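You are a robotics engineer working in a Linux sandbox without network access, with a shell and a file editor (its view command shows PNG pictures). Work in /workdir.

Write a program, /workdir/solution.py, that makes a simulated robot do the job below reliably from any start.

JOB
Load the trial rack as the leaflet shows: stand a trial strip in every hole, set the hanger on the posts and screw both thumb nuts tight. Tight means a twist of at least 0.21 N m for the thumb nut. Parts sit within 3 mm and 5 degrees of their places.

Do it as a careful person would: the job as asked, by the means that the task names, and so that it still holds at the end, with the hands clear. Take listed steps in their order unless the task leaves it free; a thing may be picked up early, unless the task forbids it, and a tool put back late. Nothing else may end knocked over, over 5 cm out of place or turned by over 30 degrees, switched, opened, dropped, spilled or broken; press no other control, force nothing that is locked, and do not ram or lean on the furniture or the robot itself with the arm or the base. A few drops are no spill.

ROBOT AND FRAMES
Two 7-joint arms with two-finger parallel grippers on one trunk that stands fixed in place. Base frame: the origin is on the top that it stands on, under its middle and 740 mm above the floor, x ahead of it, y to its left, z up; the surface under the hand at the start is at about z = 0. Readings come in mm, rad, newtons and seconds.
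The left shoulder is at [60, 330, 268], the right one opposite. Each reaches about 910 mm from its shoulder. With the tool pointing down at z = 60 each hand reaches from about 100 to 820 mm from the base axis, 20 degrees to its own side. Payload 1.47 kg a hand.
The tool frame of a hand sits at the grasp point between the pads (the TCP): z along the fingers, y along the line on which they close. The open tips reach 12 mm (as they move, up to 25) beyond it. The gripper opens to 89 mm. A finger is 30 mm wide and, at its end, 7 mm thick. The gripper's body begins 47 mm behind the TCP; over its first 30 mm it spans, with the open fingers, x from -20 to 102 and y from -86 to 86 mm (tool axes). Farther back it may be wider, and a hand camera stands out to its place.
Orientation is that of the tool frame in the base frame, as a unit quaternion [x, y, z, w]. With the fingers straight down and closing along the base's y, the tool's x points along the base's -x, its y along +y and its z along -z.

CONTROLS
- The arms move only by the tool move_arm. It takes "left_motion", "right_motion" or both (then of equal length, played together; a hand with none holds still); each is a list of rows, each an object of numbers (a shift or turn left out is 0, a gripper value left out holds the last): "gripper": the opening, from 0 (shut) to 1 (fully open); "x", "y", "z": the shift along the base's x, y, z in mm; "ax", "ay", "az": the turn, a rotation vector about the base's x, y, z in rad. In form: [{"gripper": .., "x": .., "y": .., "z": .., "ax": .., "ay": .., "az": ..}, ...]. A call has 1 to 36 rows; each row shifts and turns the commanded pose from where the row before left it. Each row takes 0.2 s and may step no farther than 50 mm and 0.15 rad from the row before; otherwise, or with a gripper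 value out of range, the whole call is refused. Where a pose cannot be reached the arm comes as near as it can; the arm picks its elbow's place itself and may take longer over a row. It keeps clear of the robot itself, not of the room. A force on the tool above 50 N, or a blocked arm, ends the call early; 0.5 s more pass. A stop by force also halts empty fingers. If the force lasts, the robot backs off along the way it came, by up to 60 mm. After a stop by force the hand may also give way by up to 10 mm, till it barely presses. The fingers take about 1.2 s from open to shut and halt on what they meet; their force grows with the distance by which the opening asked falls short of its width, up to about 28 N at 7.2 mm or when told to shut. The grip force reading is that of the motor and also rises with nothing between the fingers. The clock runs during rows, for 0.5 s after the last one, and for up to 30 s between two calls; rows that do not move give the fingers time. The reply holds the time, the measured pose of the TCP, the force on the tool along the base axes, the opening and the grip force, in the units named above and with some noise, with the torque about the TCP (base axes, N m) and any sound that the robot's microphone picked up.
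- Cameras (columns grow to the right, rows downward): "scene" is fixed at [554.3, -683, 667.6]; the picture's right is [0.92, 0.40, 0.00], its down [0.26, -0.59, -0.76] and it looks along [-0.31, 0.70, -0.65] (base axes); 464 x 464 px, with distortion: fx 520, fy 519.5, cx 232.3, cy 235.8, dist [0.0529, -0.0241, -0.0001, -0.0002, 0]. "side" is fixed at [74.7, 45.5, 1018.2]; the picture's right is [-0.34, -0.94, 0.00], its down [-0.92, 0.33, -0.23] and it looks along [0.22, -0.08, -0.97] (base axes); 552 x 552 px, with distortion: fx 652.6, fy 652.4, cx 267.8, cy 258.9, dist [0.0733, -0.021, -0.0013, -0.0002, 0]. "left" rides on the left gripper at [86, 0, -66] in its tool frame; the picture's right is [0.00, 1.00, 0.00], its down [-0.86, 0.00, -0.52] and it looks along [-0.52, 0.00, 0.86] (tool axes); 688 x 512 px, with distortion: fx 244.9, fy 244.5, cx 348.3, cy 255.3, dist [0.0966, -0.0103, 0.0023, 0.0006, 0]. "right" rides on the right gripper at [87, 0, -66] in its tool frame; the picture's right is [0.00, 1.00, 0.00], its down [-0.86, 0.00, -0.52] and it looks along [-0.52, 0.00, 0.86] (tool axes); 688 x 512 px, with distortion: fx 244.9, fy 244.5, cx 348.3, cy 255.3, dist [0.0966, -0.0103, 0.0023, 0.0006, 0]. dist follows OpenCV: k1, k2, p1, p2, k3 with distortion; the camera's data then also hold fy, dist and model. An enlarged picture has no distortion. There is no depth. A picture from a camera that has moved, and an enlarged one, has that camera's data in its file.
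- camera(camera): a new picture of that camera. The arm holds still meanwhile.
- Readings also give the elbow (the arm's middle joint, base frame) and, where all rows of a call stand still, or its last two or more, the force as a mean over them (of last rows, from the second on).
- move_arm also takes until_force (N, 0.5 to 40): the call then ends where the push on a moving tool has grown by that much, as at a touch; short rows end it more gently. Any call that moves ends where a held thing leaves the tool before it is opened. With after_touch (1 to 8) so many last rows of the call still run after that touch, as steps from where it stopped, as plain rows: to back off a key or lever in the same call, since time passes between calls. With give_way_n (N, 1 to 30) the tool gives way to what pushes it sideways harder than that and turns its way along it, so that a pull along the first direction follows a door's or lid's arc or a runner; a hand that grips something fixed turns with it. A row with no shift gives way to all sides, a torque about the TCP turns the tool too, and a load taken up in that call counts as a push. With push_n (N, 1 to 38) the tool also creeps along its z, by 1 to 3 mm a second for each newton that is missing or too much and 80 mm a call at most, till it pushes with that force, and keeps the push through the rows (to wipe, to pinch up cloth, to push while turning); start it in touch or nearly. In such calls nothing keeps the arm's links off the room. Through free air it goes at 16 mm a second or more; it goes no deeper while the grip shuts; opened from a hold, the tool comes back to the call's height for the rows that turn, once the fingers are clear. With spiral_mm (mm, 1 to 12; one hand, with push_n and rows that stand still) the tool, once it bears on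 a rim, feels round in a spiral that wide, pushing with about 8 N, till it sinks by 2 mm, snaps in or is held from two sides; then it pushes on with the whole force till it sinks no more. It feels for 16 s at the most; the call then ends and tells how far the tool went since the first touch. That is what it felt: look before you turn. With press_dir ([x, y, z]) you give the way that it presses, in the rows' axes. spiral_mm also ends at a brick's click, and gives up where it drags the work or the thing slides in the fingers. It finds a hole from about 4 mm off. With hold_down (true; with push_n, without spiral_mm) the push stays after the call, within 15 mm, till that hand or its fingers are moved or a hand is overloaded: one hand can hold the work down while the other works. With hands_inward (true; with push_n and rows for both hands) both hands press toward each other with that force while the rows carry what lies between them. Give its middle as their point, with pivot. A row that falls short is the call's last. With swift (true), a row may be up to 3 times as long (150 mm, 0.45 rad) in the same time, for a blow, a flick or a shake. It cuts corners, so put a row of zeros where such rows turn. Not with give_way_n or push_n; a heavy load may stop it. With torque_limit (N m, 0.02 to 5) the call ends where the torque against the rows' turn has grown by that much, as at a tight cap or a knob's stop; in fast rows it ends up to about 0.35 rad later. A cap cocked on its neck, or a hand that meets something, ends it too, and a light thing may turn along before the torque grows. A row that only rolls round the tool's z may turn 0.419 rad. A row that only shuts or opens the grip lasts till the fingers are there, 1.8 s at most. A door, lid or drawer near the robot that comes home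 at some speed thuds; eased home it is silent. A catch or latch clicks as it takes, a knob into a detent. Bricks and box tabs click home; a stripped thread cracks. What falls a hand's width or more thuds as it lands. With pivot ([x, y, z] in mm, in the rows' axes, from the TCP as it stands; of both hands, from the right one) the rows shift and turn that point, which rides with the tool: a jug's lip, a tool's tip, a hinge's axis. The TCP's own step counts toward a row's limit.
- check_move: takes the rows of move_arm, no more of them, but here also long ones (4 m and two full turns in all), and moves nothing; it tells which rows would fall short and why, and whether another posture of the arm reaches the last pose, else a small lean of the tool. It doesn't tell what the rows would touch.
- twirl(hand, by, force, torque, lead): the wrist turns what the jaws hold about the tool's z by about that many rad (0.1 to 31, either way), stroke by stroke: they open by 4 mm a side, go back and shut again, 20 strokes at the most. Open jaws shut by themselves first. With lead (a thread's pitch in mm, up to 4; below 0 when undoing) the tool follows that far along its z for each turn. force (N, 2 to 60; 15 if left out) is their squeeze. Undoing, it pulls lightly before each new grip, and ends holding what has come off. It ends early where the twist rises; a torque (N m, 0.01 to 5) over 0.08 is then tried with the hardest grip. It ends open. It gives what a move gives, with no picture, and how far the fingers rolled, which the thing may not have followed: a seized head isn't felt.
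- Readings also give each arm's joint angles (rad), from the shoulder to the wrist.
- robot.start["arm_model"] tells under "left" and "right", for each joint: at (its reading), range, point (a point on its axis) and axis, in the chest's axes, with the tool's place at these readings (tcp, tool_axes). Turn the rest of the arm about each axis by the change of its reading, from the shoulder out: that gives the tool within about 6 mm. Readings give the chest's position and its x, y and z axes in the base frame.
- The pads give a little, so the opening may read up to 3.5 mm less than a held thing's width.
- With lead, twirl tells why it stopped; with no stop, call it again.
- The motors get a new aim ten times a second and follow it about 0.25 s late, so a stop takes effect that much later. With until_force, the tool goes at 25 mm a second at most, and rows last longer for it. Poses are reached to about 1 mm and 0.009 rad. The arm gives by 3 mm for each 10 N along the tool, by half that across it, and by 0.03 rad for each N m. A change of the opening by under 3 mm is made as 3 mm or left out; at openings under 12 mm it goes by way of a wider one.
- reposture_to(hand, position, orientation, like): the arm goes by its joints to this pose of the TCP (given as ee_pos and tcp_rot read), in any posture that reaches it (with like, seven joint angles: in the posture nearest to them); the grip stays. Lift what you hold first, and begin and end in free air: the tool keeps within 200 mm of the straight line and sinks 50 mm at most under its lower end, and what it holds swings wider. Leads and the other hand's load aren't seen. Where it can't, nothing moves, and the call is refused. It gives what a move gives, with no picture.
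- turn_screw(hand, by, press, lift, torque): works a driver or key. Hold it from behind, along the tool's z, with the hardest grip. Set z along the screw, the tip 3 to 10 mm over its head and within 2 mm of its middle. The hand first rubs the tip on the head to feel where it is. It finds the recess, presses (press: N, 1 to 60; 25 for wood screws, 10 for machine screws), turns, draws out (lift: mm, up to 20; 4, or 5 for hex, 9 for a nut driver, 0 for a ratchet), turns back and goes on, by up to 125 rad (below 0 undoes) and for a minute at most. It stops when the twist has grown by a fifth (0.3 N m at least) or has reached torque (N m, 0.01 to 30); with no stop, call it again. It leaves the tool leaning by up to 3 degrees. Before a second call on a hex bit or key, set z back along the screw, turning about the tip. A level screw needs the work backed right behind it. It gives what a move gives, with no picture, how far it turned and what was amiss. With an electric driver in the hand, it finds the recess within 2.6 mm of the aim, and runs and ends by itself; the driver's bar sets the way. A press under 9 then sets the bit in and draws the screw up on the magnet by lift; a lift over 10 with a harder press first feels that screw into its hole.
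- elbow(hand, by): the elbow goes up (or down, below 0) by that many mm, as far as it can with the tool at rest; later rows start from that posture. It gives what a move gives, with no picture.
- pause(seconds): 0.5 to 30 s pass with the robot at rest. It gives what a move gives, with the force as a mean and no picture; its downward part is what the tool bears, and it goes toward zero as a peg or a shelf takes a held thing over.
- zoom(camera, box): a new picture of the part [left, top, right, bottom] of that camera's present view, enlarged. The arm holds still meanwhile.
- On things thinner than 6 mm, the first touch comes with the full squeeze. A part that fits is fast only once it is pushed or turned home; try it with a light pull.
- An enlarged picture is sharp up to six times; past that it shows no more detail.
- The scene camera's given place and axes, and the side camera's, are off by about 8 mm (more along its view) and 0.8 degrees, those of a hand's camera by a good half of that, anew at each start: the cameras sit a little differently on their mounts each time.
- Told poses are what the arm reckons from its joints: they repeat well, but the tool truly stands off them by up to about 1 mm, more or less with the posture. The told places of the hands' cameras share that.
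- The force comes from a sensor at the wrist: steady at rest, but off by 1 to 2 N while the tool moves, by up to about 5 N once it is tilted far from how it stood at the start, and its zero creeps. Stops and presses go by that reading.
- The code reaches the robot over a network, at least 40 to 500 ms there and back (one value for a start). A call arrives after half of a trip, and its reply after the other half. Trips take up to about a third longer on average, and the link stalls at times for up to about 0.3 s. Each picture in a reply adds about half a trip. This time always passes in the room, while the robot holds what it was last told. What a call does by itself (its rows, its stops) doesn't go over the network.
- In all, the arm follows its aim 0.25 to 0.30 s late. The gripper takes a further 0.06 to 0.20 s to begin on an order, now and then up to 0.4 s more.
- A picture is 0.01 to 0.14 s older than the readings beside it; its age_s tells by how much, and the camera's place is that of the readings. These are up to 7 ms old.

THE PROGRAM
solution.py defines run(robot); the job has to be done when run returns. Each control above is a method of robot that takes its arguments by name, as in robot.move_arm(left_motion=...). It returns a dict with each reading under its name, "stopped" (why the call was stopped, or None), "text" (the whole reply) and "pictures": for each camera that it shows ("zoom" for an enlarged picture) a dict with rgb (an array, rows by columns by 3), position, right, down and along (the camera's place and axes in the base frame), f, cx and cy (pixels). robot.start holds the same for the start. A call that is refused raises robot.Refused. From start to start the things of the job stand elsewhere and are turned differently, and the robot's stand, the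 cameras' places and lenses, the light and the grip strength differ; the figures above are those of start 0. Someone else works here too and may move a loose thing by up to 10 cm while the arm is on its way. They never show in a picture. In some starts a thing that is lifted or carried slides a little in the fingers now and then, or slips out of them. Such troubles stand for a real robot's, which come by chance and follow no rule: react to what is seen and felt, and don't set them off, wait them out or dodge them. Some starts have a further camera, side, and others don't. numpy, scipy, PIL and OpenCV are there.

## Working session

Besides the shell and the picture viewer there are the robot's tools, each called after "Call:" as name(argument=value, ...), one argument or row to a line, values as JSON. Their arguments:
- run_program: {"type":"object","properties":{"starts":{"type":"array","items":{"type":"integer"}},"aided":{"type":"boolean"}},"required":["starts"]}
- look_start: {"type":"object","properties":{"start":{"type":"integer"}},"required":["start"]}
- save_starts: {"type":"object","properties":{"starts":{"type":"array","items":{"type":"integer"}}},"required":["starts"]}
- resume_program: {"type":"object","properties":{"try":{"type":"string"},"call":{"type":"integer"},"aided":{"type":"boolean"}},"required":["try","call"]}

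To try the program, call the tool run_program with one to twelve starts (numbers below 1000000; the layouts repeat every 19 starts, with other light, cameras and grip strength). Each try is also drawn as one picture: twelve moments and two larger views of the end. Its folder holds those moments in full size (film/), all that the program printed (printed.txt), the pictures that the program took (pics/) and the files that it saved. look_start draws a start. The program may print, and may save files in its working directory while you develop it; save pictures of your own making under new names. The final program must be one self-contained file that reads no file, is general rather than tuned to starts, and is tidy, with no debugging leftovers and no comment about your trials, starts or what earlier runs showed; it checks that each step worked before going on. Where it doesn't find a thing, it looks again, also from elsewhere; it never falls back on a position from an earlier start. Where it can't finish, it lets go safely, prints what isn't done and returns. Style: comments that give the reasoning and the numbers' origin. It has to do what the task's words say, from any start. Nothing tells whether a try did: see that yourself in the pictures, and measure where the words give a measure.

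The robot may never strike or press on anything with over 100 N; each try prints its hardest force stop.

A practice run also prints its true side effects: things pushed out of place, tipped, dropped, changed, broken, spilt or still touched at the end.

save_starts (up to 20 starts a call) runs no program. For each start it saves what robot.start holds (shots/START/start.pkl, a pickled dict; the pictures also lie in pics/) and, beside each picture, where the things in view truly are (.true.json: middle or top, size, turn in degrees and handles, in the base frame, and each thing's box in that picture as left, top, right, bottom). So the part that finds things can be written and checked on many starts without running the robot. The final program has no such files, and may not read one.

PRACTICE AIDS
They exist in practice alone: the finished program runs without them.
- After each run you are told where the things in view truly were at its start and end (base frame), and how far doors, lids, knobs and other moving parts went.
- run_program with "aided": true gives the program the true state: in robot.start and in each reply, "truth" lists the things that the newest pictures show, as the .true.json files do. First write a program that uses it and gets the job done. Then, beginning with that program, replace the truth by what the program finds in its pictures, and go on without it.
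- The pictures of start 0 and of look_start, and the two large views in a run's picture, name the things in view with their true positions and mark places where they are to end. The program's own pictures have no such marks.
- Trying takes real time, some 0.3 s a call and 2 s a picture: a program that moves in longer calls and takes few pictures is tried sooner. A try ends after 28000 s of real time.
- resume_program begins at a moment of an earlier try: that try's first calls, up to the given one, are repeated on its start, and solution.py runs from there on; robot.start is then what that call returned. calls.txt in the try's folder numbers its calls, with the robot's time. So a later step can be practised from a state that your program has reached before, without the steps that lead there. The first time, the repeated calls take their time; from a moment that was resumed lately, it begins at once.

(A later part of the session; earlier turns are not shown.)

Call:
run_program(
  starts=[73,70,66,57,49,74,58,65,75,60,61,59],
  aided=true,
)

```text
start 73: the program ran to its end; ended at 627 s after 288 calls; force stops 0; side effects: none; picture: runs/024_start73/film.png
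truly, at the start (base frame, mm): trial strip middle [147.0, 113.0, 14.0], turned -91.0 degrees; trial strip middle [182.0, 111.0, 14.0], turned -90.0 degrees; trial strip middle [216.0, 112.0, 14.0], turned -89.0 degrees; trial strip middle [250.0, 118.0, 14.0], turned -85.0 degrees; trial strip middle [284.0, 117.0, 14.0], turned -87.0 degrees; trial strip middle [318.0, 111.0, 14.0], turned -89.0 degrees; trial strip middle [352.0, 120.0, 14.0], turned -85.0 degrees; trial strip middle [170.0, -359.0, 14.0], turned -92.0 degrees; trial strip middle [199.0, -358.0, 14.0], turned -93.0 degrees; trial strip middle [238.0, -355.0, 14.0], turned -84.0 degrees; trial strip middle [267.0, -353.0, 14.0], turned -95.0 degrees; trial strip middle [301.0, -353.0, 14.0], turned -95.0 degrees; trial strip middle [355.0, -353.0, 14.0], turned -83.0 degrees; rack hanger middle [140.0, -55.0, 66.0], turned -90.0 degrees; thumb nut middle [69.0, -217.0, 7.0], turned 76.0 degrees; thumb nut middle [377.0, -177.0, 7.0], turned -99.0 degrees
truly, at the end (base frame, mm): trial strip middle [265.0, -175.0, 60.0], turned 88.0 degrees; trial strip middle [182.0, 111.0, 14.0], turned -90.0 degrees; trial strip middle [216.0, 112.0, 14.0], turned -89.0 degrees; trial strip middle [250.0, 118.0, 14.0], turned -85.0 degrees; trial strip middle [284.0, 117.0, 14.0], turned -87.0 degrees; trial strip middle [318.0, 111.0, 14.0], turned -89.0 degrees; trial strip middle [352.0, 120.0, 14.0], turned -85.0 degrees; trial strip middle [188.0, -360.0, 14.0], turned -95.0 degrees; trial strip middle [201.0, -358.0, 14.0], turned -93.0 degrees; trial strip middle [238.0, -355.0, 14.0], turned -84.0 degrees; trial strip middle [267.0, -353.0, 14.0], turned -94.0 degrees; trial strip middle [301.0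, -353.0, 14.0], turned -95.0 degrees; trial strip middle [356.0, -354.0, 14.0], turned -83.0 degrees; rack hanger middle [140.0, -55.0, 66.0], turned -90.0 degrees; thumb nut middle [69.0, -217.0, 7.0], turned 76.0 degrees; thumb nut middle [377.0, -177.0, 7.0], turned -99.0 degrees
[70] Trying again: the left hand did not arrive.
[76] Trying again: the left hand did not arrive.
[104] Trying again: the left hand did not arrive.
[110] Trying again: the left hand did not arrive.
[188] Trying again: the left hand did not arrive.
[194] Trying again: the left hand did not arrive.
[216] Trying again: the left hand did not arrive.
[222] Trying again: the left hand did not arrive.
[244] Trying again: the left hand did not arrive.
[250] Trying again: the left hand did not arrive.
[272] Trying again: the left hand did not arrive.
[278] Trying again: the left hand did not arrive.
[288] Traceback (most recent call last):
  File "solution.py", line 1086, in run
    try: (globals().get('test') or _run)(Proxy(robot))
         ~~~~~~~~~~~~~~~~~~~~~~~~~~~~~~~^^^^^^^^^^^^^^
  File "solution.py", line 1093, in test
    for hole in HOLES[[0,1,6]]: job.attempt(job.stand_strip, job.strip_stands, hole)
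                                ~~~~~~~~~~~^^^^^^^^^^^^^^^^^^^^^^^^^^^^^^^^^^^^^^^^^
  File "solution.py", line 960, in attempt
    raise GiveUp("it failed again and again")
<run_path>.GiveUp: it failed again and again

real 738 s

start 70: the program ran to its end; ended at 627 s after 298 calls; force stops 0; side effects: none; picture: runs/024_start70/film.png
truly, at the start (base frame, mm): trial strip middle [198.0, 114.0, 14.0], turned -91.0 degrees; trial strip middle [232.0, 111.0, 14.0], turned -90.0 degrees; trial strip middle [266.0, 112.0, 14.0], turned -89.0 degrees; trial strip middle [300.0, 118.0, 14.0], turned -85.0 degrees; trial strip middle [335.0, 117.0, 14.0], turned -89.0 degrees; trial strip middle [368.0, 111.0, 14.0], turned -89.0 degrees; trial strip middle [402.0, 120.0, 14.0], turned -85.0 degrees; trial strip middle [215.0, -358.0, 14.0], turned -93.0 degrees; trial strip middle [249.0, -358.0, 14.0], turned -93.0 degrees; trial strip middle [287.0, -353.0, 14.0], turned -89.0 degrees; trial strip middle [317.0, -353.0, 14.0], turned -95.0 degrees; trial strip middle [351.0, -353.0, 14.0], turned -95.0 degrees; trial strip middle [385.0, -353.0, 14.0], turned -90.0 degrees; rack hanger middle [131.0, -179.0, 66.0], turned -95.0 degrees; thumb nut middle [169.0, 10.0, 7.0], turned 76.0 degrees; thumb nut middle [392.0, -218.0, 7.0], turned -73.0 degrees
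truly, at the end (base frame, mm): trial strip middle [316.0, -175.0, 60.0], turned -90.0 degrees; trial strip middle [232.0, 111.0, 14.0], turned -90.0 degrees; trial strip middle [266.0, 112.0, 14.0], turned -89.0 degrees; trial strip middle [300.0, 118.0, 14.0], turned -85.0 degrees; trial strip middle [335.0, 117.0, 14.0], turned -89.0 degrees; trial strip middle [368.0, 111.0, 14.0], turned -89.0 degrees; trial strip middle [402.0, 120.0, 14.0], turned -85.0 degrees; trial strip middle [223.0, -358.0, 14.0], turned -93.0 degrees; trial strip middle [249.0, -358.0, 14.0], turned -93.0 degrees; trial strip middle [288.0, -354.0, 14.0], turned -90.0 degrees; trial strip middle [316.0, -353.0, 14.0], turned -94.0 degrees; trial strip middle [350.0, -353.0, 14.0], turned -95.0 degrees; trial strip middle [384.0, -352.0, 14.0], turned -90.0 degrees; rack hanger middle [131.0, -179.0, 66.0], turned -95.0 degrees; thumb nut middle [169.0, 10.0, 7.0], turned 76.0 degrees; thumb nut middle [392.0, -218.0, 7.0], turned -73.0 degrees
[70] Trying again: the left hand did not arrive.
[76] Trying again: the left hand did not arrive.
[104] Trying again: the left hand did not arrive.
[110] Trying again: the left hand did not arrive.
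[198] Trying again: the left hand did not arrive.
[204] Trying again: the left hand did not arrive.
[226] Trying again: the left hand did not arrive.
[232] Trying again: the left hand did not arrive.
[254] Trying again: the left hand did not arrive.
[260] Trying again: the left hand did not arrive.
[282] Trying again: the left hand did not arrive.
[288] Trying again: the left hand did not arrive.
[298] Traceback (most recent call last):
  File "solution.py", line 1086, in run
    try: (globals().get('test') or _run)(Proxy(robot))
         ~~~~~~~~~~~~~~~~~~~~~~~~~~~~~~~^^^^^^^^^^^^^^
  File "solution.py", line 1093, in test
    for hole in HOLES[[0,1,6]]: job.attempt(job.stand_strip, job.strip_stands, hole)
                                ~~~~~~~~~~~^^^^^^^^^^^^^^^^^^^^^^^^^^^^^^^^^^^^^^^^^
  File "solution.py", line 960, in attempt
    raise GiveUp("it failed again and again")
<run_path>.GiveUp: it failed again and again

real 770 s

start 66: the program ran to its end; ended at 889 s after 398 calls; force stops 0; side effects: none; picture: runs/024_start66/film.png
truly, at the start (base frame, mm): trial strip middle [248.0, 214.0, 14.0], turned -91.0 degrees; trial strip middle [278.0, 210.0, 14.0], turned -96.0 degrees; trial strip middle [317.0, 216.0, 14.0], turned -92.0 degrees; trial strip middle [350.0, 218.0, 14.0], turned -85.0 degrees; trial strip middle [392.0, 216.0, 14.0], turned -83.0 degrees; trial strip middle [418.0, 211.0, 14.0], turned -89.0 degrees; trial strip middle [452.0, 220.0, 14.0], turned -85.0 degrees; trial strip middle [252.0, -261.0, 14.0], turned -90.0 degrees; trial strip middle [299.0, -258.0, 14.0], turned -93.0 degrees; trial strip middle [333.0, -255.0, 14.0], turned -89.0 degrees; trial strip middle [367.0, -253.0, 14.0],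 turned -95.0 degrees; trial strip middle [401.0, -253.0, 14.0], turned -95.0 degrees; trial strip middle [435.0, -253.0, 14.0], turned -90.0 degrees; rack hanger middle [113.0, -135.0, 66.0], turned -162.0 degrees; thumb nut middle [599.0, 234.0, 7.0], turned 142.0 degrees; thumb nut middle [460.0, -119.0, 7.0], turned 26.0 degrees
truly, at the end (base frame, mm): trial strip middle [343.0, 45.0, 60.0], turned 172.0 degrees; trial strip middle [278.0, 210.0, 14.0], turned -96.0 degrees; trial strip middle [317.0, 216.0, 14.0], turned -92.0 degrees; trial strip middle [350.0, 218.0, 14.0], turned -85.0 degrees; trial strip middle [392.0, 216.0, 14.0], turned -83.0 degrees; trial strip middle [418.0, 211.0, 14.0], turned -89.0 degrees; trial strip middle [452.0, 220.0, 14.0], turned -85.0 degrees; trial strip middle [365.0, -54.0, 60.0], turned -13.0 degrees; trial strip middle [299.0, -258.0, 14.0], turned -93.0 degrees; trial strip middle [333.0, -255.0, 14.0], turned -89.0 degrees; trial strip middle [367.0, -253.0, 14.0], turned -95.0 degrees; trial strip middle [401.0, -253.0, 14.0], turned -95.0 degrees; trial strip middle [365.0, -75.0, 60.0], turned -12.0 degrees; rack hanger middle [355.0, -21.0, 178.0], turned -90.0 degrees; thumb nut middle [354.0, -113.0, 122.0], turned -77.0 degrees; thumb nut middle [354.0, 73.0, 122.0], turned 46.0 degrees
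[398] {1: 0.36, -1: 0.38999999999999996}
real 1143 s

start 57: the program ran to its end; ended at 983 s after 574 calls; force stops 0; side effects: none; picture: runs/024_start57/film.png
truly, at the start (base frame, mm): trial strip middle [250.0, 213.0, 14.0], turned -92.0 degrees; trial strip middle [282.0, 211.0, 14.0], turned -90.0 degrees; trial strip middle [316.0, 212.0, 14.0], turned -89.0 degrees; trial strip middle [350.0, 218.0, 14.0], turned -85.0 degrees; trial strip middle [384.0, 217.0, 14.0], turned -87.0 degrees; trial strip middle [423.0, 209.0, 14.0], turned -86.0 degrees; trial strip middle [452.0, 220.0, 14.0], turned -85.0 degrees; trial strip middle [264.0, -260.0, 14.0], turned -90.0 degrees; trial strip middle [299.0, -258.0, 14.0], turned -93.0 degrees; trial strip middle [333.0, -255.0, 14.0], turned -89.0 degrees; trial strip middle [368.0, -255.0, 14.0], turned -97.0 degrees; trial strip middle [401.0, -253.0, 14.0], turned -95.0 degrees; trial strip middle [454.0, -253.0, 14.0], turned -87.0 degrees; rack hanger middle [124.0, -46.0, 66.0], turned 77.0 degrees; thumb nut middle [217.0, -35.0, 7.0], turned 67.0 degrees; thumb nut middle [572.0, -225.0, 7.0], turned -130.0 degrees
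truly, at the end (base frame, mm): trial strip middle [344.0, 46.0, 60.0], turned 78.0 degrees; trial strip middle [282.0, 211.0, 14.0], turned -90.0 degrees; trial strip middle [316.0, 212.0, 14.0], turned -89.0 degrees; trial strip middle [350.0, 218.0, 14.0], turned -85.0 degrees; trial strip middle [384.0, 217.0, 14.0], turned -87.0 degrees; trial strip middle [423.0, 209.0, 14.0], turned -86.0 degrees; trial strip middle [452.0, 220.0, 14.0], turned -85.0 degrees; trial strip middle [365.0, -53.0, 60.0], turned -107.0 degrees; trial strip middle [299.0, -258.0, 14.0], turned -93.0 degrees; trial strip middle [333.0, -255.0, 14.0], turned -89.0 degrees; trial strip middle [368.0, -255.0, 14.0], turned -97.0 degrees; trial strip middle [401.0, -253.0, 14.0], turned -95.0 degrees; trial strip middle [366.0, -76.0, 60.0], turned -152.0 degrees; rack hanger middle [355.0, -19.0, 178.0], turned -91.0 degrees; thumb nut middle [356.0, 73.0, 122.0], turned 66.0 degrees; thumb nut middle [354.0, -113.0, 122.0], turned -115.0 degrees
[193] Trying again: the part slipped out of the right hand.
[574] {1: 0.39, -1: 0.35}
real 1202 s

start 49: the program ran to its end; ended at 841 s after 454 calls; force stops 0; side effects: none; picture: runs/024_start49/film.png
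truly, at the start (base frame, mm): trial strip middle [198.0, 214.0, 14.0], turned -91.0 degrees; trial strip middle [232.0, 211.0, 14.0], turned -90.0 degrees; trial strip middle [266.0, 212.0, 14.0], turned -89.0 degrees; trial strip middle [300.0, 218.0, 14.0], turned -85.0 degrees; trial strip middle [334.0, 217.0, 14.0], turned -87.0 degrees; trial strip middle [368.0, 211.0, 14.0], turned -89.0 degrees; trial strip middle [402.0, 220.0, 14.0], turned -85.0 degrees; trial strip middle [215.0, -258.0, 14.0], turned -93.0 degrees; trial strip middle [256.0, -255.0, 14.0], turned -94.0 degrees; trial strip middle [283.0, -255.0, 14.0], turned -89.0 degrees; trial strip middle [311.0, -255.0, 14.0], turned -92.0 degrees; trial strip middle [351.0, -253.0, 14.0], turned -95.0 degrees; trial strip middle [400.0, -256.0, 14.0], turned -87.0 degrees; rack hanger middle [158.0, 11.0, 66.0], turned -93.0 degrees; thumb nut middle [129.0, 209.0, 7.0], turned 160.0 degrees; thumb nut middle [40.0, -147.0, 7.0], turned 57.0 degrees
truly, at the end (base frame, mm): trial strip middle [294.0, 47.0, 60.0], turned 43.0 degrees; trial strip middle [232.0, 211.0, 14.0], turned -90.0 degrees; trial strip middle [266.0, 212.0, 14.0], turned -89.0 degrees; trial strip middle [300.0, 218.0, 14.0], turned -85.0 degrees; trial strip middle [334.0, 217.0, 14.0], turned -87.0 degrees; trial strip middle [368.0, 211.0, 14.0], turned -89.0 degrees; trial strip middle [402.0, 220.0, 14.0], turned -85.0 degrees; trial strip middle [315.0, -52.0, 60.0], turned -139.0 degrees; trial strip middle [256.0, -255.0, 14.0], turned -94.0 degrees; trial strip middle [283.0, -255.0, 14.0], turned -89.0 degrees; trial strip middle [311.0, -255.0, 14.0], turned -92.0 degrees; trial strip middle [351.0,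 -253.0, 14.0], turned -95.0 degrees; trial strip middle [315.0, -74.0, 60.0], turned -139.0 degrees; rack hanger middle [306.0, -20.0, 178.0], turned -91.0 degrees; thumb nut middle [306.0, 74.0, 122.0], turned -133.0 degrees; thumb nut middle [304.0, -112.0, 122.0], turned -40.0 degrees
[454] {1: 0.35, -1: 0.4}
real 1158 s

start 74: the program ran to its end; ended at 644 s after 286 calls; force stops 0; side effects: none; picture: runs/024_start74/film.png
truly, at the start (base frame, mm): trial strip middle [198.0, 164.0, 14.0], turned -91.0 degrees; trial strip middle [232.0, 161.0, 14.0], turned -90.0 degrees; trial strip middle [266.0, 162.0, 14.0], turned -89.0 degrees; trial strip middle [300.0, 168.0, 14.0], turned -85.0 degrees; trial strip middle [334.0, 167.0, 14.0], turned -87.0 degrees; trial strip middle [368.0, 161.0, 14.0], turned -89.0 degrees; trial strip middle [402.0, 170.0, 14.0], turned -85.0 degrees; trial strip middle [215.0, -308.0, 14.0], turned -93.0 degrees; trial strip middle [249.0, -308.0, 14.0], turned -93.0 degrees; trial strip middle [276.0, -306.0, 14.0], turned -95.0 degrees; trial strip middle [317.0, -303.0, 14.0], turned -95.0 degrees; trial strip middle [351.0, -303.0, 14.0], turned -95.0 degrees; trial strip middle [385.0, -303.0, 14.0], turned -90.0 degrees; rack hanger middle [176.0, -61.0, 66.0], turned 89.0 degrees; thumb nut middle [407.0, 34.0, 7.0], turned -97.0 degrees; thumb nut middle [68.0, -180.0, 7.0], turned -90.0 degrees
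truly, at the end (base frame, mm): trial strip middle [316.0, -124.0, 60.0], turned -91.0 degrees; trial strip middle [232.0, 161.0, 14.0], turned -90.0 degrees; trial strip middle [266.0, 162.0, 14.0], turned -89.0 degrees; trial strip middle [300.0, 168.0, 14.0], turned -85.0 degrees; trial strip middle [334.0, 167.0, 14.0], turned -87.0 degrees; trial strip middle [368.0, 161.0, 14.0], turned -89.0 degrees; trial strip middle [402.0, 170.0, 14.0], turned -85.0 degrees; trial strip middle [215.0, -300.0, 14.0], turned -93.0 degrees; trial strip middle [249.0, -308.0, 14.0], turned -93.0 degrees; trial strip middle [276.0, -307.0, 14.0], turned -95.0 degrees; trial strip middle [317.0, -303.0, 14.0], turned -95.0 degrees; trial strip middle [351.0, -303.0, 14.0], turned -95.0 degrees; trial strip middle [385.0, -303.0, 14.0], turned -90.0 degrees; rack hanger middle [176.0, -61.0, 66.0], turned 89.0 degrees; thumb nut middle [407.0, 34.0, 7.0], turned -97.0 degrees; thumb nut middle [68.0, -180.0, 7.0], turned -90.0 degrees
[71] Trying again: the left hand did not arrive.
[77] Trying again: the left hand did not arrive.
[102] Trying again: the left hand did not arrive.
[108] Trying again: the left hand did not arrive.
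[186] Trying again: the left hand did not arrive.
[192] Trying again: the left hand did not arrive.
[214] Trying again: the left hand did not arrive.
[220] Trying again: the left hand did not arrive.
[242] Trying again: the left hand did not arrive.
[248] Trying again: the left hand did not arrive.
[270] Trying again: the left hand did not arrive.
[276] Trying again: the left hand did not arrive.
[286] Traceback (most recent call last):
  File "solution.py", line 1086, in run
    try: (globals().get('test') or _run)(Proxy(robot))
         ~~~~~~~~~~~~~~~~~~~~~~~~~~~~~~~^^^^^^^^^^^^^^
  File "solution.py", line 1093, in test
    for hole in HOLES[[0,1,6]]: job.attempt(job.stand_strip, job.strip_stands, hole)
                                ~~~~~~~~~~~^^^^^^^^^^^^^^^^^^^^^^^^^^^^^^^^^^^^^^^^^
  File "solution.py", line 960, in attempt
    raise GiveUp("it failed again and again")
<run_path>.GiveUp: it failed again and again

real 789 s

start 58: the program ran to its end; ended at 806 s after 379 calls; force stops 0; side effects: none; picture: runs/024_start58/film.png
truly, at the start (base frame, mm): trial strip middle [198.0, 214.0, 14.0], turned -91.0 degrees; trial strip middle [232.0, 211.0, 14.0], turned -90.0 degrees; trial strip middle [266.0, 212.0, 14.0], turned -89.0 degrees; trial strip middle [300.0, 218.0, 14.0], turned -85.0 degrees; trial strip middle [342.0, 217.0, 14.0], turned -86.0 degrees; trial strip middle [368.0, 211.0, 14.0], turned -89.0 degrees; trial strip middle [402.0, 220.0, 14.0], turned -85.0 degrees; trial strip middle [220.0, -259.0, 14.0], turned -90.0 degrees; trial strip middle [249.0, -258.0, 14.0], turned -93.0 degrees; trial strip middle [283.0, -255.0, 14.0], turned -89.0 degrees; trial strip middle [317.0, -253.0, 14.0],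 turned -95.0 degrees; trial strip middle [351.0, -253.0, 14.0], turned -95.0 degrees; trial strip middle [385.0, -253.0, 14.0], turned -90.0 degrees; rack hanger middle [169.0, -38.0, 66.0], turned -88.0 degrees; thumb nut middle [148.0, 144.0, 7.0], turned 66.0 degrees; thumb nut middle [109.0, -233.0, 7.0], turned 107.0 degrees
truly, at the end (base frame, mm): trial strip middle [295.0, 48.0, 60.0], turned 15.0 degrees; trial strip middle [232.0, 211.0, 14.0], turned -90.0 degrees; trial strip middle [266.0, 212.0, 14.0], turned -89.0 degrees; trial strip middle [300.0, 218.0, 14.0], turned -85.0 degrees; trial strip middle [342.0, 217.0, 14.0], turned -86.0 degrees; trial strip middle [368.0, 211.0, 14.0], turned -89.0 degrees; trial strip middle [402.0, 220.0, 14.0], turned -85.0 degrees; trial strip middle [316.0, -53.0, 60.0], turned -166.0 degrees; trial strip middle [249.0, -258.0, 14.0], turned -93.0 degrees; trial strip middle [283.0, -255.0, 14.0], turned -89.0 degrees; trial strip middle [317.0, -253.0, 14.0], turned -95.0 degrees; trial strip middle [351.0, -253.0, 14.0], turned -95.0 degrees; trial strip middle [316.0, -75.0, 60.0], turned -166.0 degrees; rack hanger middle [305.0, -20.0, 178.0], turned -90.0 degrees; thumb nut middle [306.0, 74.0, 122.0], turned 137.0 degrees; thumb nut middle [304.0, -112.0, 122.0], turned 5.0 degrees
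[379] {1: 0.34, -1: 0.33999999999999997}
real 1041 s

start 65: the program ran to its end; ended at 811 s after 464 calls; force stops 0; side effects: trial nut is still touched; picture: runs/024_start65/film.png
truly, at the start (base frame, mm): trial strip middle [249.0, 265.0, 14.0], turned -95.0 degrees; trial strip middle [286.0, 261.0, 14.0], turned -90.0 degrees; trial strip middle [316.0, 262.0, 14.0], turned -89.0 degrees; trial strip middle [350.0, 268.0, 14.0], turned -85.0 degrees; trial strip middle [384.0, 267.0, 14.0], turned -87.0 degrees; trial strip middle [418.0, 261.0, 14.0], turned -89.0 degrees; trial strip middle [452.0, 270.0, 14.0], turned -85.0 degrees; trial strip middle [265.0, -208.0, 14.0], turned -93.0 degrees; trial strip middle [301.0, -203.0, 14.0], turned -93.0 degrees; trial strip middle [339.0, -205.0, 14.0], turned -93.0 degrees; trial strip middle [367.0, -203.0, 14.0], turned -95.0 degrees; trial strip middle [401.0, -203.0, 14.0], turned -95.0 degrees; trial strip middle [435.0, -203.0, 14.0], turned -90.0 degrees; rack hanger middle [235.0, 29.0, 66.0], turned -88.0 degrees; thumb nut middle [209.0, 193.0, 7.0], turned -107.0 degrees; thumb nut middle [437.0, 85.0, 7.0], turned 7.0 degrees
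truly, at the end (base frame, mm): trial strip middle [344.0, 95.0, 60.0], turned 57.0 degrees; trial strip middle [286.0, 261.0, 14.0], turned -90.0 degrees; trial strip middle [316.0, 262.0, 14.0], turned -89.0 degrees; trial strip middle [350.0, 268.0, 14.0], turned -85.0 degrees; trial strip middle [384.0, 267.0, 14.0], turned -87.0 degrees; trial strip middle [418.0, 261.0, 14.0], turned -89.0 degrees; trial strip middle [452.0, 270.0, 14.0], turned -85.0 degrees; trial strip middle [365.0, -3.0, 60.0], turned -122.0 degrees; trial strip middle [301.0, -203.0, 14.0], turned -93.0 degrees; trial strip middle [339.0, -205.0, 14.0], turned -93.0 degrees; trial strip middle [367.0, -203.0, 14.0], turned -95.0 degrees; trial strip middle [401.0, -203.0, 14.0], turned -95.0 degrees; trial strip middle [366.0, -24.0, 60.0], turned -122.0 degrees; rack hanger middle [354.0, 29.0, 178.0], turned -90.0 degrees; thumb nut middle [360.0, -79.0, 249.0], turned -151.0 degrees; thumb nut middle [354.0, 123.0, 122.0], turned 20.0 degrees
[373] Trying again: the nut was not gripped squarely.
[384] Trying again: the nut is not where it was seen.
[403] Trying again: the left hand did not arrive.
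[406] Trying again: the left hand did not arrive.
[450] Trying again: the left hand did not arrive.
[453] Trying again: the left hand did not arrive.
[456] Trying again: the left hand did not arrive.
[459] Trying again: the left hand did not arrive.
[462] Trying again: the left hand did not arrive.
[464] Traceback (most recent call last):
  File "solution.py", line 1086, in run
    try: (globals().get('test') or _run)(Proxy(robot))
         ~~~~~~~~~~~~~~~~~~~~~~~~~~~~~~~^^^^^^^^^^^^^^
  File "solution.py", line 1096, in test
    job.attempt(job.start_nut, job.find_nut, end); job.attempt(job.tighten, job.nut_tight, end)
    ~~~~~~~~~~~^^^^^^^^^^^^^^^^^^^^^^^^^^^^^^^^^^
  File "solution.py", line 960, in attempt
    raise GiveUp("it failed again and again")
<run_path>.GiveUp: it failed again and again

real 1020 s

start 75: the program ran to its end; ended at 757 s after 382 calls; force stops 0; side effects: none; picture: runs/024_start75/film.png
truly, at the start (base frame, mm): trial strip middle [198.0, 214.0, 14.0], turned -91.0 degrees; trial strip middle [225.0, 210.0, 14.0], turned -93.0 degrees; trial strip middle [266.0, 212.0, 14.0], turned -89.0 degrees; trial strip middle [300.0, 218.0, 14.0], turned -85.0 degrees; trial strip middle [334.0, 217.0, 14.0], turned -87.0 degrees; trial strip middle [368.0, 211.0, 14.0], turned -89.0 degrees; trial strip middle [402.0, 220.0, 14.0], turned -85.0 degrees; trial strip middle [210.0, -259.0, 14.0], turned -95.0 degrees; trial strip middle [249.0, -258.0, 14.0], turned -93.0 degrees; trial strip middle [283.0, -255.0, 14.0], turned -89.0 degrees; trial strip middle [317.0, -253.0, 14.0], turned -95.0 degrees; trial strip middle [351.0, -253.0, 14.0], turned -95.0 degrees; trial strip middle [385.0, -253.0, 14.0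], turned -90.0 degrees; rack hanger middle [183.0, -39.0, 66.0], turned 68.0 degrees; thumb nut middle [428.0, -4.0, 7.0], turned -7.0 degrees; thumb nut middle [94.0, 112.0, 7.0], turned -152.0 degrees
truly, at the end (base frame, mm): trial strip middle [294.0, 47.0, 60.0], turned 113.0 degrees; trial strip middle [225.0, 210.0, 14.0], turned -93.0 degrees; trial strip middle [266.0, 212.0, 14.0], turned -89.0 degrees; trial strip middle [300.0, 218.0, 14.0], turned -85.0 degrees; trial strip middle [334.0, 217.0, 14.0], turned -87.0 degrees; trial strip middle [368.0, 211.0, 14.0], turned -89.0 degrees; trial strip middle [402.0, 220.0, 14.0], turned -85.0 degrees; trial strip middle [315.0, -52.0, 60.0], turned 21.0 degrees; trial strip middle [249.0, -258.0, 14.0], turned -93.0 degrees; trial strip middle [283.0, -255.0, 14.0], turned -89.0 degrees; trial strip middle [317.0, -253.0, 14.0], turned -95.0 degrees; trial strip middle [351.0, -253.0, 14.0], turned -95.0 degrees; trial strip middle [315.0, -75.0, 60.0], turned -70.0 degrees; rack hanger middle [305.0, -20.0, 178.0], turned -91.0 degrees; thumb nut middle [306.0, 74.0, 122.0], turned 11.0 degrees; thumb nut middle [304.0, -112.0, 122.0], turned 177.0 degrees
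[382] {1: 0.39, -1: 0.44}
real 992 s

start 60: the program ran to its end; ended at 883 s after 466 calls; force stops 0; side effects: none; picture: runs/024_start60/film.png
truly, at the start (base frame, mm): trial strip middle [248.0, 264.0, 14.0], turned -91.0 degrees; trial strip middle [289.0, 259.0, 14.0], turned -98.0 degrees; trial strip middle [316.0, 262.0, 14.0], turned -89.0 degrees; trial strip middle [344.0, 265.0, 14.0], turned -84.0 degrees; trial strip middle [384.0, 267.0, 14.0], turned -87.0 degrees; trial strip middle [423.0, 260.0, 14.0], turned -94.0 degrees; trial strip middle [452.0, 270.0, 14.0], turned -85.0 degrees; trial strip middle [265.0, -208.0, 14.0], turned -93.0 degrees; trial strip middle [299.0, -208.0, 14.0], turned -93.0 degrees; trial strip middle [333.0, -205.0, 14.0], turned -89.0 degrees; trial strip middle [362.0, -204.0, 14.0], turned -99.0 degrees; trial strip middle [401.0, -203.0, 14.0], turned -95.0 degrees; trial strip middle [435.0, -203.0, 14.0], turned -90.0 degrees; rack hanger middle [188.0, -34.0, 66.0], turned -140.0 degrees; thumb nut middle [474.0, 5.0, 7.0], turned 77.0 degrees; thumb nut middle [194.0, 128.0, 7.0], turned 123.0 degrees
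truly, at the end (base frame, mm): trial strip middle [344.0, 95.0, 60.0], turned -143.0 degrees; trial strip middle [289.0, 259.0, 14.0], turned -98.0 degrees; trial strip middle [316.0, 262.0, 14.0], turned -89.0 degrees; trial strip middle [344.0, 265.0, 14.0], turned -84.0 degrees; trial strip middle [384.0, 267.0, 14.0], turned -87.0 degrees; trial strip middle [423.0, 260.0, 14.0], turned -94.0 degrees; trial strip middle [452.0, 270.0, 14.0], turned -85.0 degrees; trial strip middle [366.0, -4.0, 60.0], turned 28.0 degrees; trial strip middle [299.0, -208.0, 14.0], turned -93.0 degrees; trial strip middle [333.0, -205.0, 14.0], turned -89.0 degrees; trial strip middle [362.0, -204.0, 14.0], turned -99.0 degrees; trial strip middle [401.0, -203.0, 14.0], turned -95.0 degrees; trial strip middle [365.0, -26.0, 60.0], turned 28.0 degrees; rack hanger middle [355.0, 30.0, 178.0], turned -90.0 degrees; thumb nut middle [355.0, 122.0, 122.0], turned 129.0 degrees; thumb nut middle [354.0, -64.0, 122.0], turned 74.0 degrees
[466] {1: 0.33999999999999997, -1: 0.39}
real 1119 s

start 61: the program ran to its end; ended at 842 s after 391 calls; force stops 0; side effects: none; picture: runs/024_start61/film.png
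truly, at the start (base frame, mm): trial strip middle [248.0, 264.0, 14.0], turned -91.0 degrees; trial strip middle [290.0, 260.0, 14.0], turned -95.0 degrees; trial strip middle [316.0, 262.0, 14.0], turned -89.0 degrees; trial strip middle [350.0, 268.0, 14.0], turned -85.0 degrees; trial strip middle [384.0, 267.0, 14.0], turned -87.0 degrees; trial strip middle [418.0, 261.0, 14.0], turned -89.0 degrees; trial strip middle [452.0, 270.0, 14.0], turned -85.0 degrees; trial strip middle [265.0, -208.0, 14.0], turned -93.0 degrees; trial strip middle [299.0, -208.0, 14.0], turned -93.0 degrees; trial strip middle [333.0, -205.0, 14.0], turned -89.0 degrees; trial strip middle [367.0, -203.0, 14.0], turned -95.0 degrees; trial strip middle [410.0, -204.0, 14.0], turned -92.0 degrees; trial strip middle [435.0, -203.0, 14.0], turned -90.0 degrees; rack hanger middle [201.0, -9.0, 66.0], turned -57.0 degrees; thumb nut middle [442.0, 142.0, 7.0], turned 10.0 degrees; thumb nut middle [90.0, -157.0, 7.0], turned -172.0 degrees
truly, at the end (base frame, mm): trial strip middle [344.0, 95.0, 60.0], turned -154.0 degrees; trial strip middle [290.0, 260.0, 14.0], turned -95.0 degrees; trial strip middle [316.0, 262.0, 14.0], turned -89.0 degrees; trial strip middle [350.0, 268.0, 14.0], turned -85.0 degrees; trial strip middle [384.0, 267.0, 14.0], turned -87.0 degrees; trial strip middle [418.0, 261.0, 14.0], turned -89.0 degrees; trial strip middle [452.0, 270.0, 14.0], turned -85.0 degrees; trial strip middle [265.0, -208.0, 14.0], turned -93.0 degrees; trial strip middle [367.0, -3.0, 60.0], turned -150.0 degrees; trial strip middle [333.0, -205.0, 14.0], turned -89.0 degrees; trial strip middle [367.0, -203.0, 14.0], turned -95.0 degrees; trial strip middle [410.0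, -204.0, 14.0], turned -92.0 degrees; trial strip middle [365.0, -25.0, 60.0], turned 28.0 degrees; rack hanger middle [355.0, 30.0, 178.0], turned -91.0 degrees; thumb nut middle [356.0, 122.0, 122.0], turned -8.0 degrees; thumb nut middle [354.0, -64.0, 122.0], turned 52.0 degrees
[391] {1: 0.42, -1: 0.37}
real 1043 s

start 59: the program ran to its end; ended at 1081 s after 556 calls; force stops 0; side effects: none; picture: runs/024_start59/film.png
truly, at the start (base frame, mm): trial strip middle [201.0, 216.0, 14.0], turned -88.0 degrees; trial strip middle [228.0, 211.0, 14.0], turned -88.0 degrees; trial strip middle [263.0, 214.0, 14.0], turned -91.0 degrees; trial strip middle [300.0, 217.0, 14.0], turned -83.0 degrees; trial strip middle [334.0, 217.0, 14.0], turned -87.0 degrees; trial strip middle [368.0, 211.0, 14.0], turned -89.0 degrees; trial strip middle [402.0, 220.0, 14.0], turned -85.0 degrees; trial strip middle [205.0, -261.0, 14.0], turned -98.0 degrees; trial strip middle [246.0, -254.0, 14.0], turned -97.0 degrees; trial strip middle [283.0, -255.0, 14.0], turned -89.0 degrees; trial strip middle [312.0, -254.0, 14.0], turned -92.0 degrees; trial strip middle [352.0, -254.0, 14.0], turned -91.0 degrees; trial strip middle [385.0, -253.0, 14.0], turned -90.0 degrees; rack hanger middle [204.0, -51.0, 66.0], turned 86.0 degrees; thumb nut middle [234.0, 103.0, 7.0], turned -36.0 degrees; thumb nut middle [112.0, -82.0, 7.0], turned -27.0 degrees
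truly, at the end (base frame, mm): trial strip middle [295.0, 45.0, 60.0], turned -161.0 degrees; trial strip middle [228.0, 211.0, 14.0], turned -88.0 degrees; trial strip middle [263.0, 214.0, 14.0], turned -91.0 degrees; trial strip middle [300.0, 217.0, 14.0], turned -83.0 degrees; trial strip middle [334.0, 217.0, 14.0], turned -87.0 degrees; trial strip middle [368.0, 211.0, 14.0], turned -89.0 degrees; trial strip middle [402.0, 220.0, 14.0], turned -85.0 degrees; trial strip middle [315.0, -54.0, 60.0], turned 21.0 degrees; trial strip middle [246.0, -254.0, 14.0], turned -97.0 degrees; trial strip middle [283.0, -255.0, 14.0], turned -89.0 degrees; trial strip middle [312.0, -254.0, 14.0], turned -92.0 degrees; trial strip middle [352.0, -254.0, 14.0], turned -91.0 degrees; trial strip middle [315.0, -76.0, 60.0], turned 22.0 degrees; rack hanger middle [306.0, -20.0, 178.0], turned -91.0 degrees; thumb nut middle [306.0, 73.0, 122.0], turned 154.0 degrees; thumb nut middle [304.0, -113.0, 122.0], turned -175.0 degrees
[122] Trying again: the strip was not gripped squarely.
[210] Trying again: the hanger is not where it was seen.
[556] {1: 0.34, -1: 0.35}
real 1272 s
```

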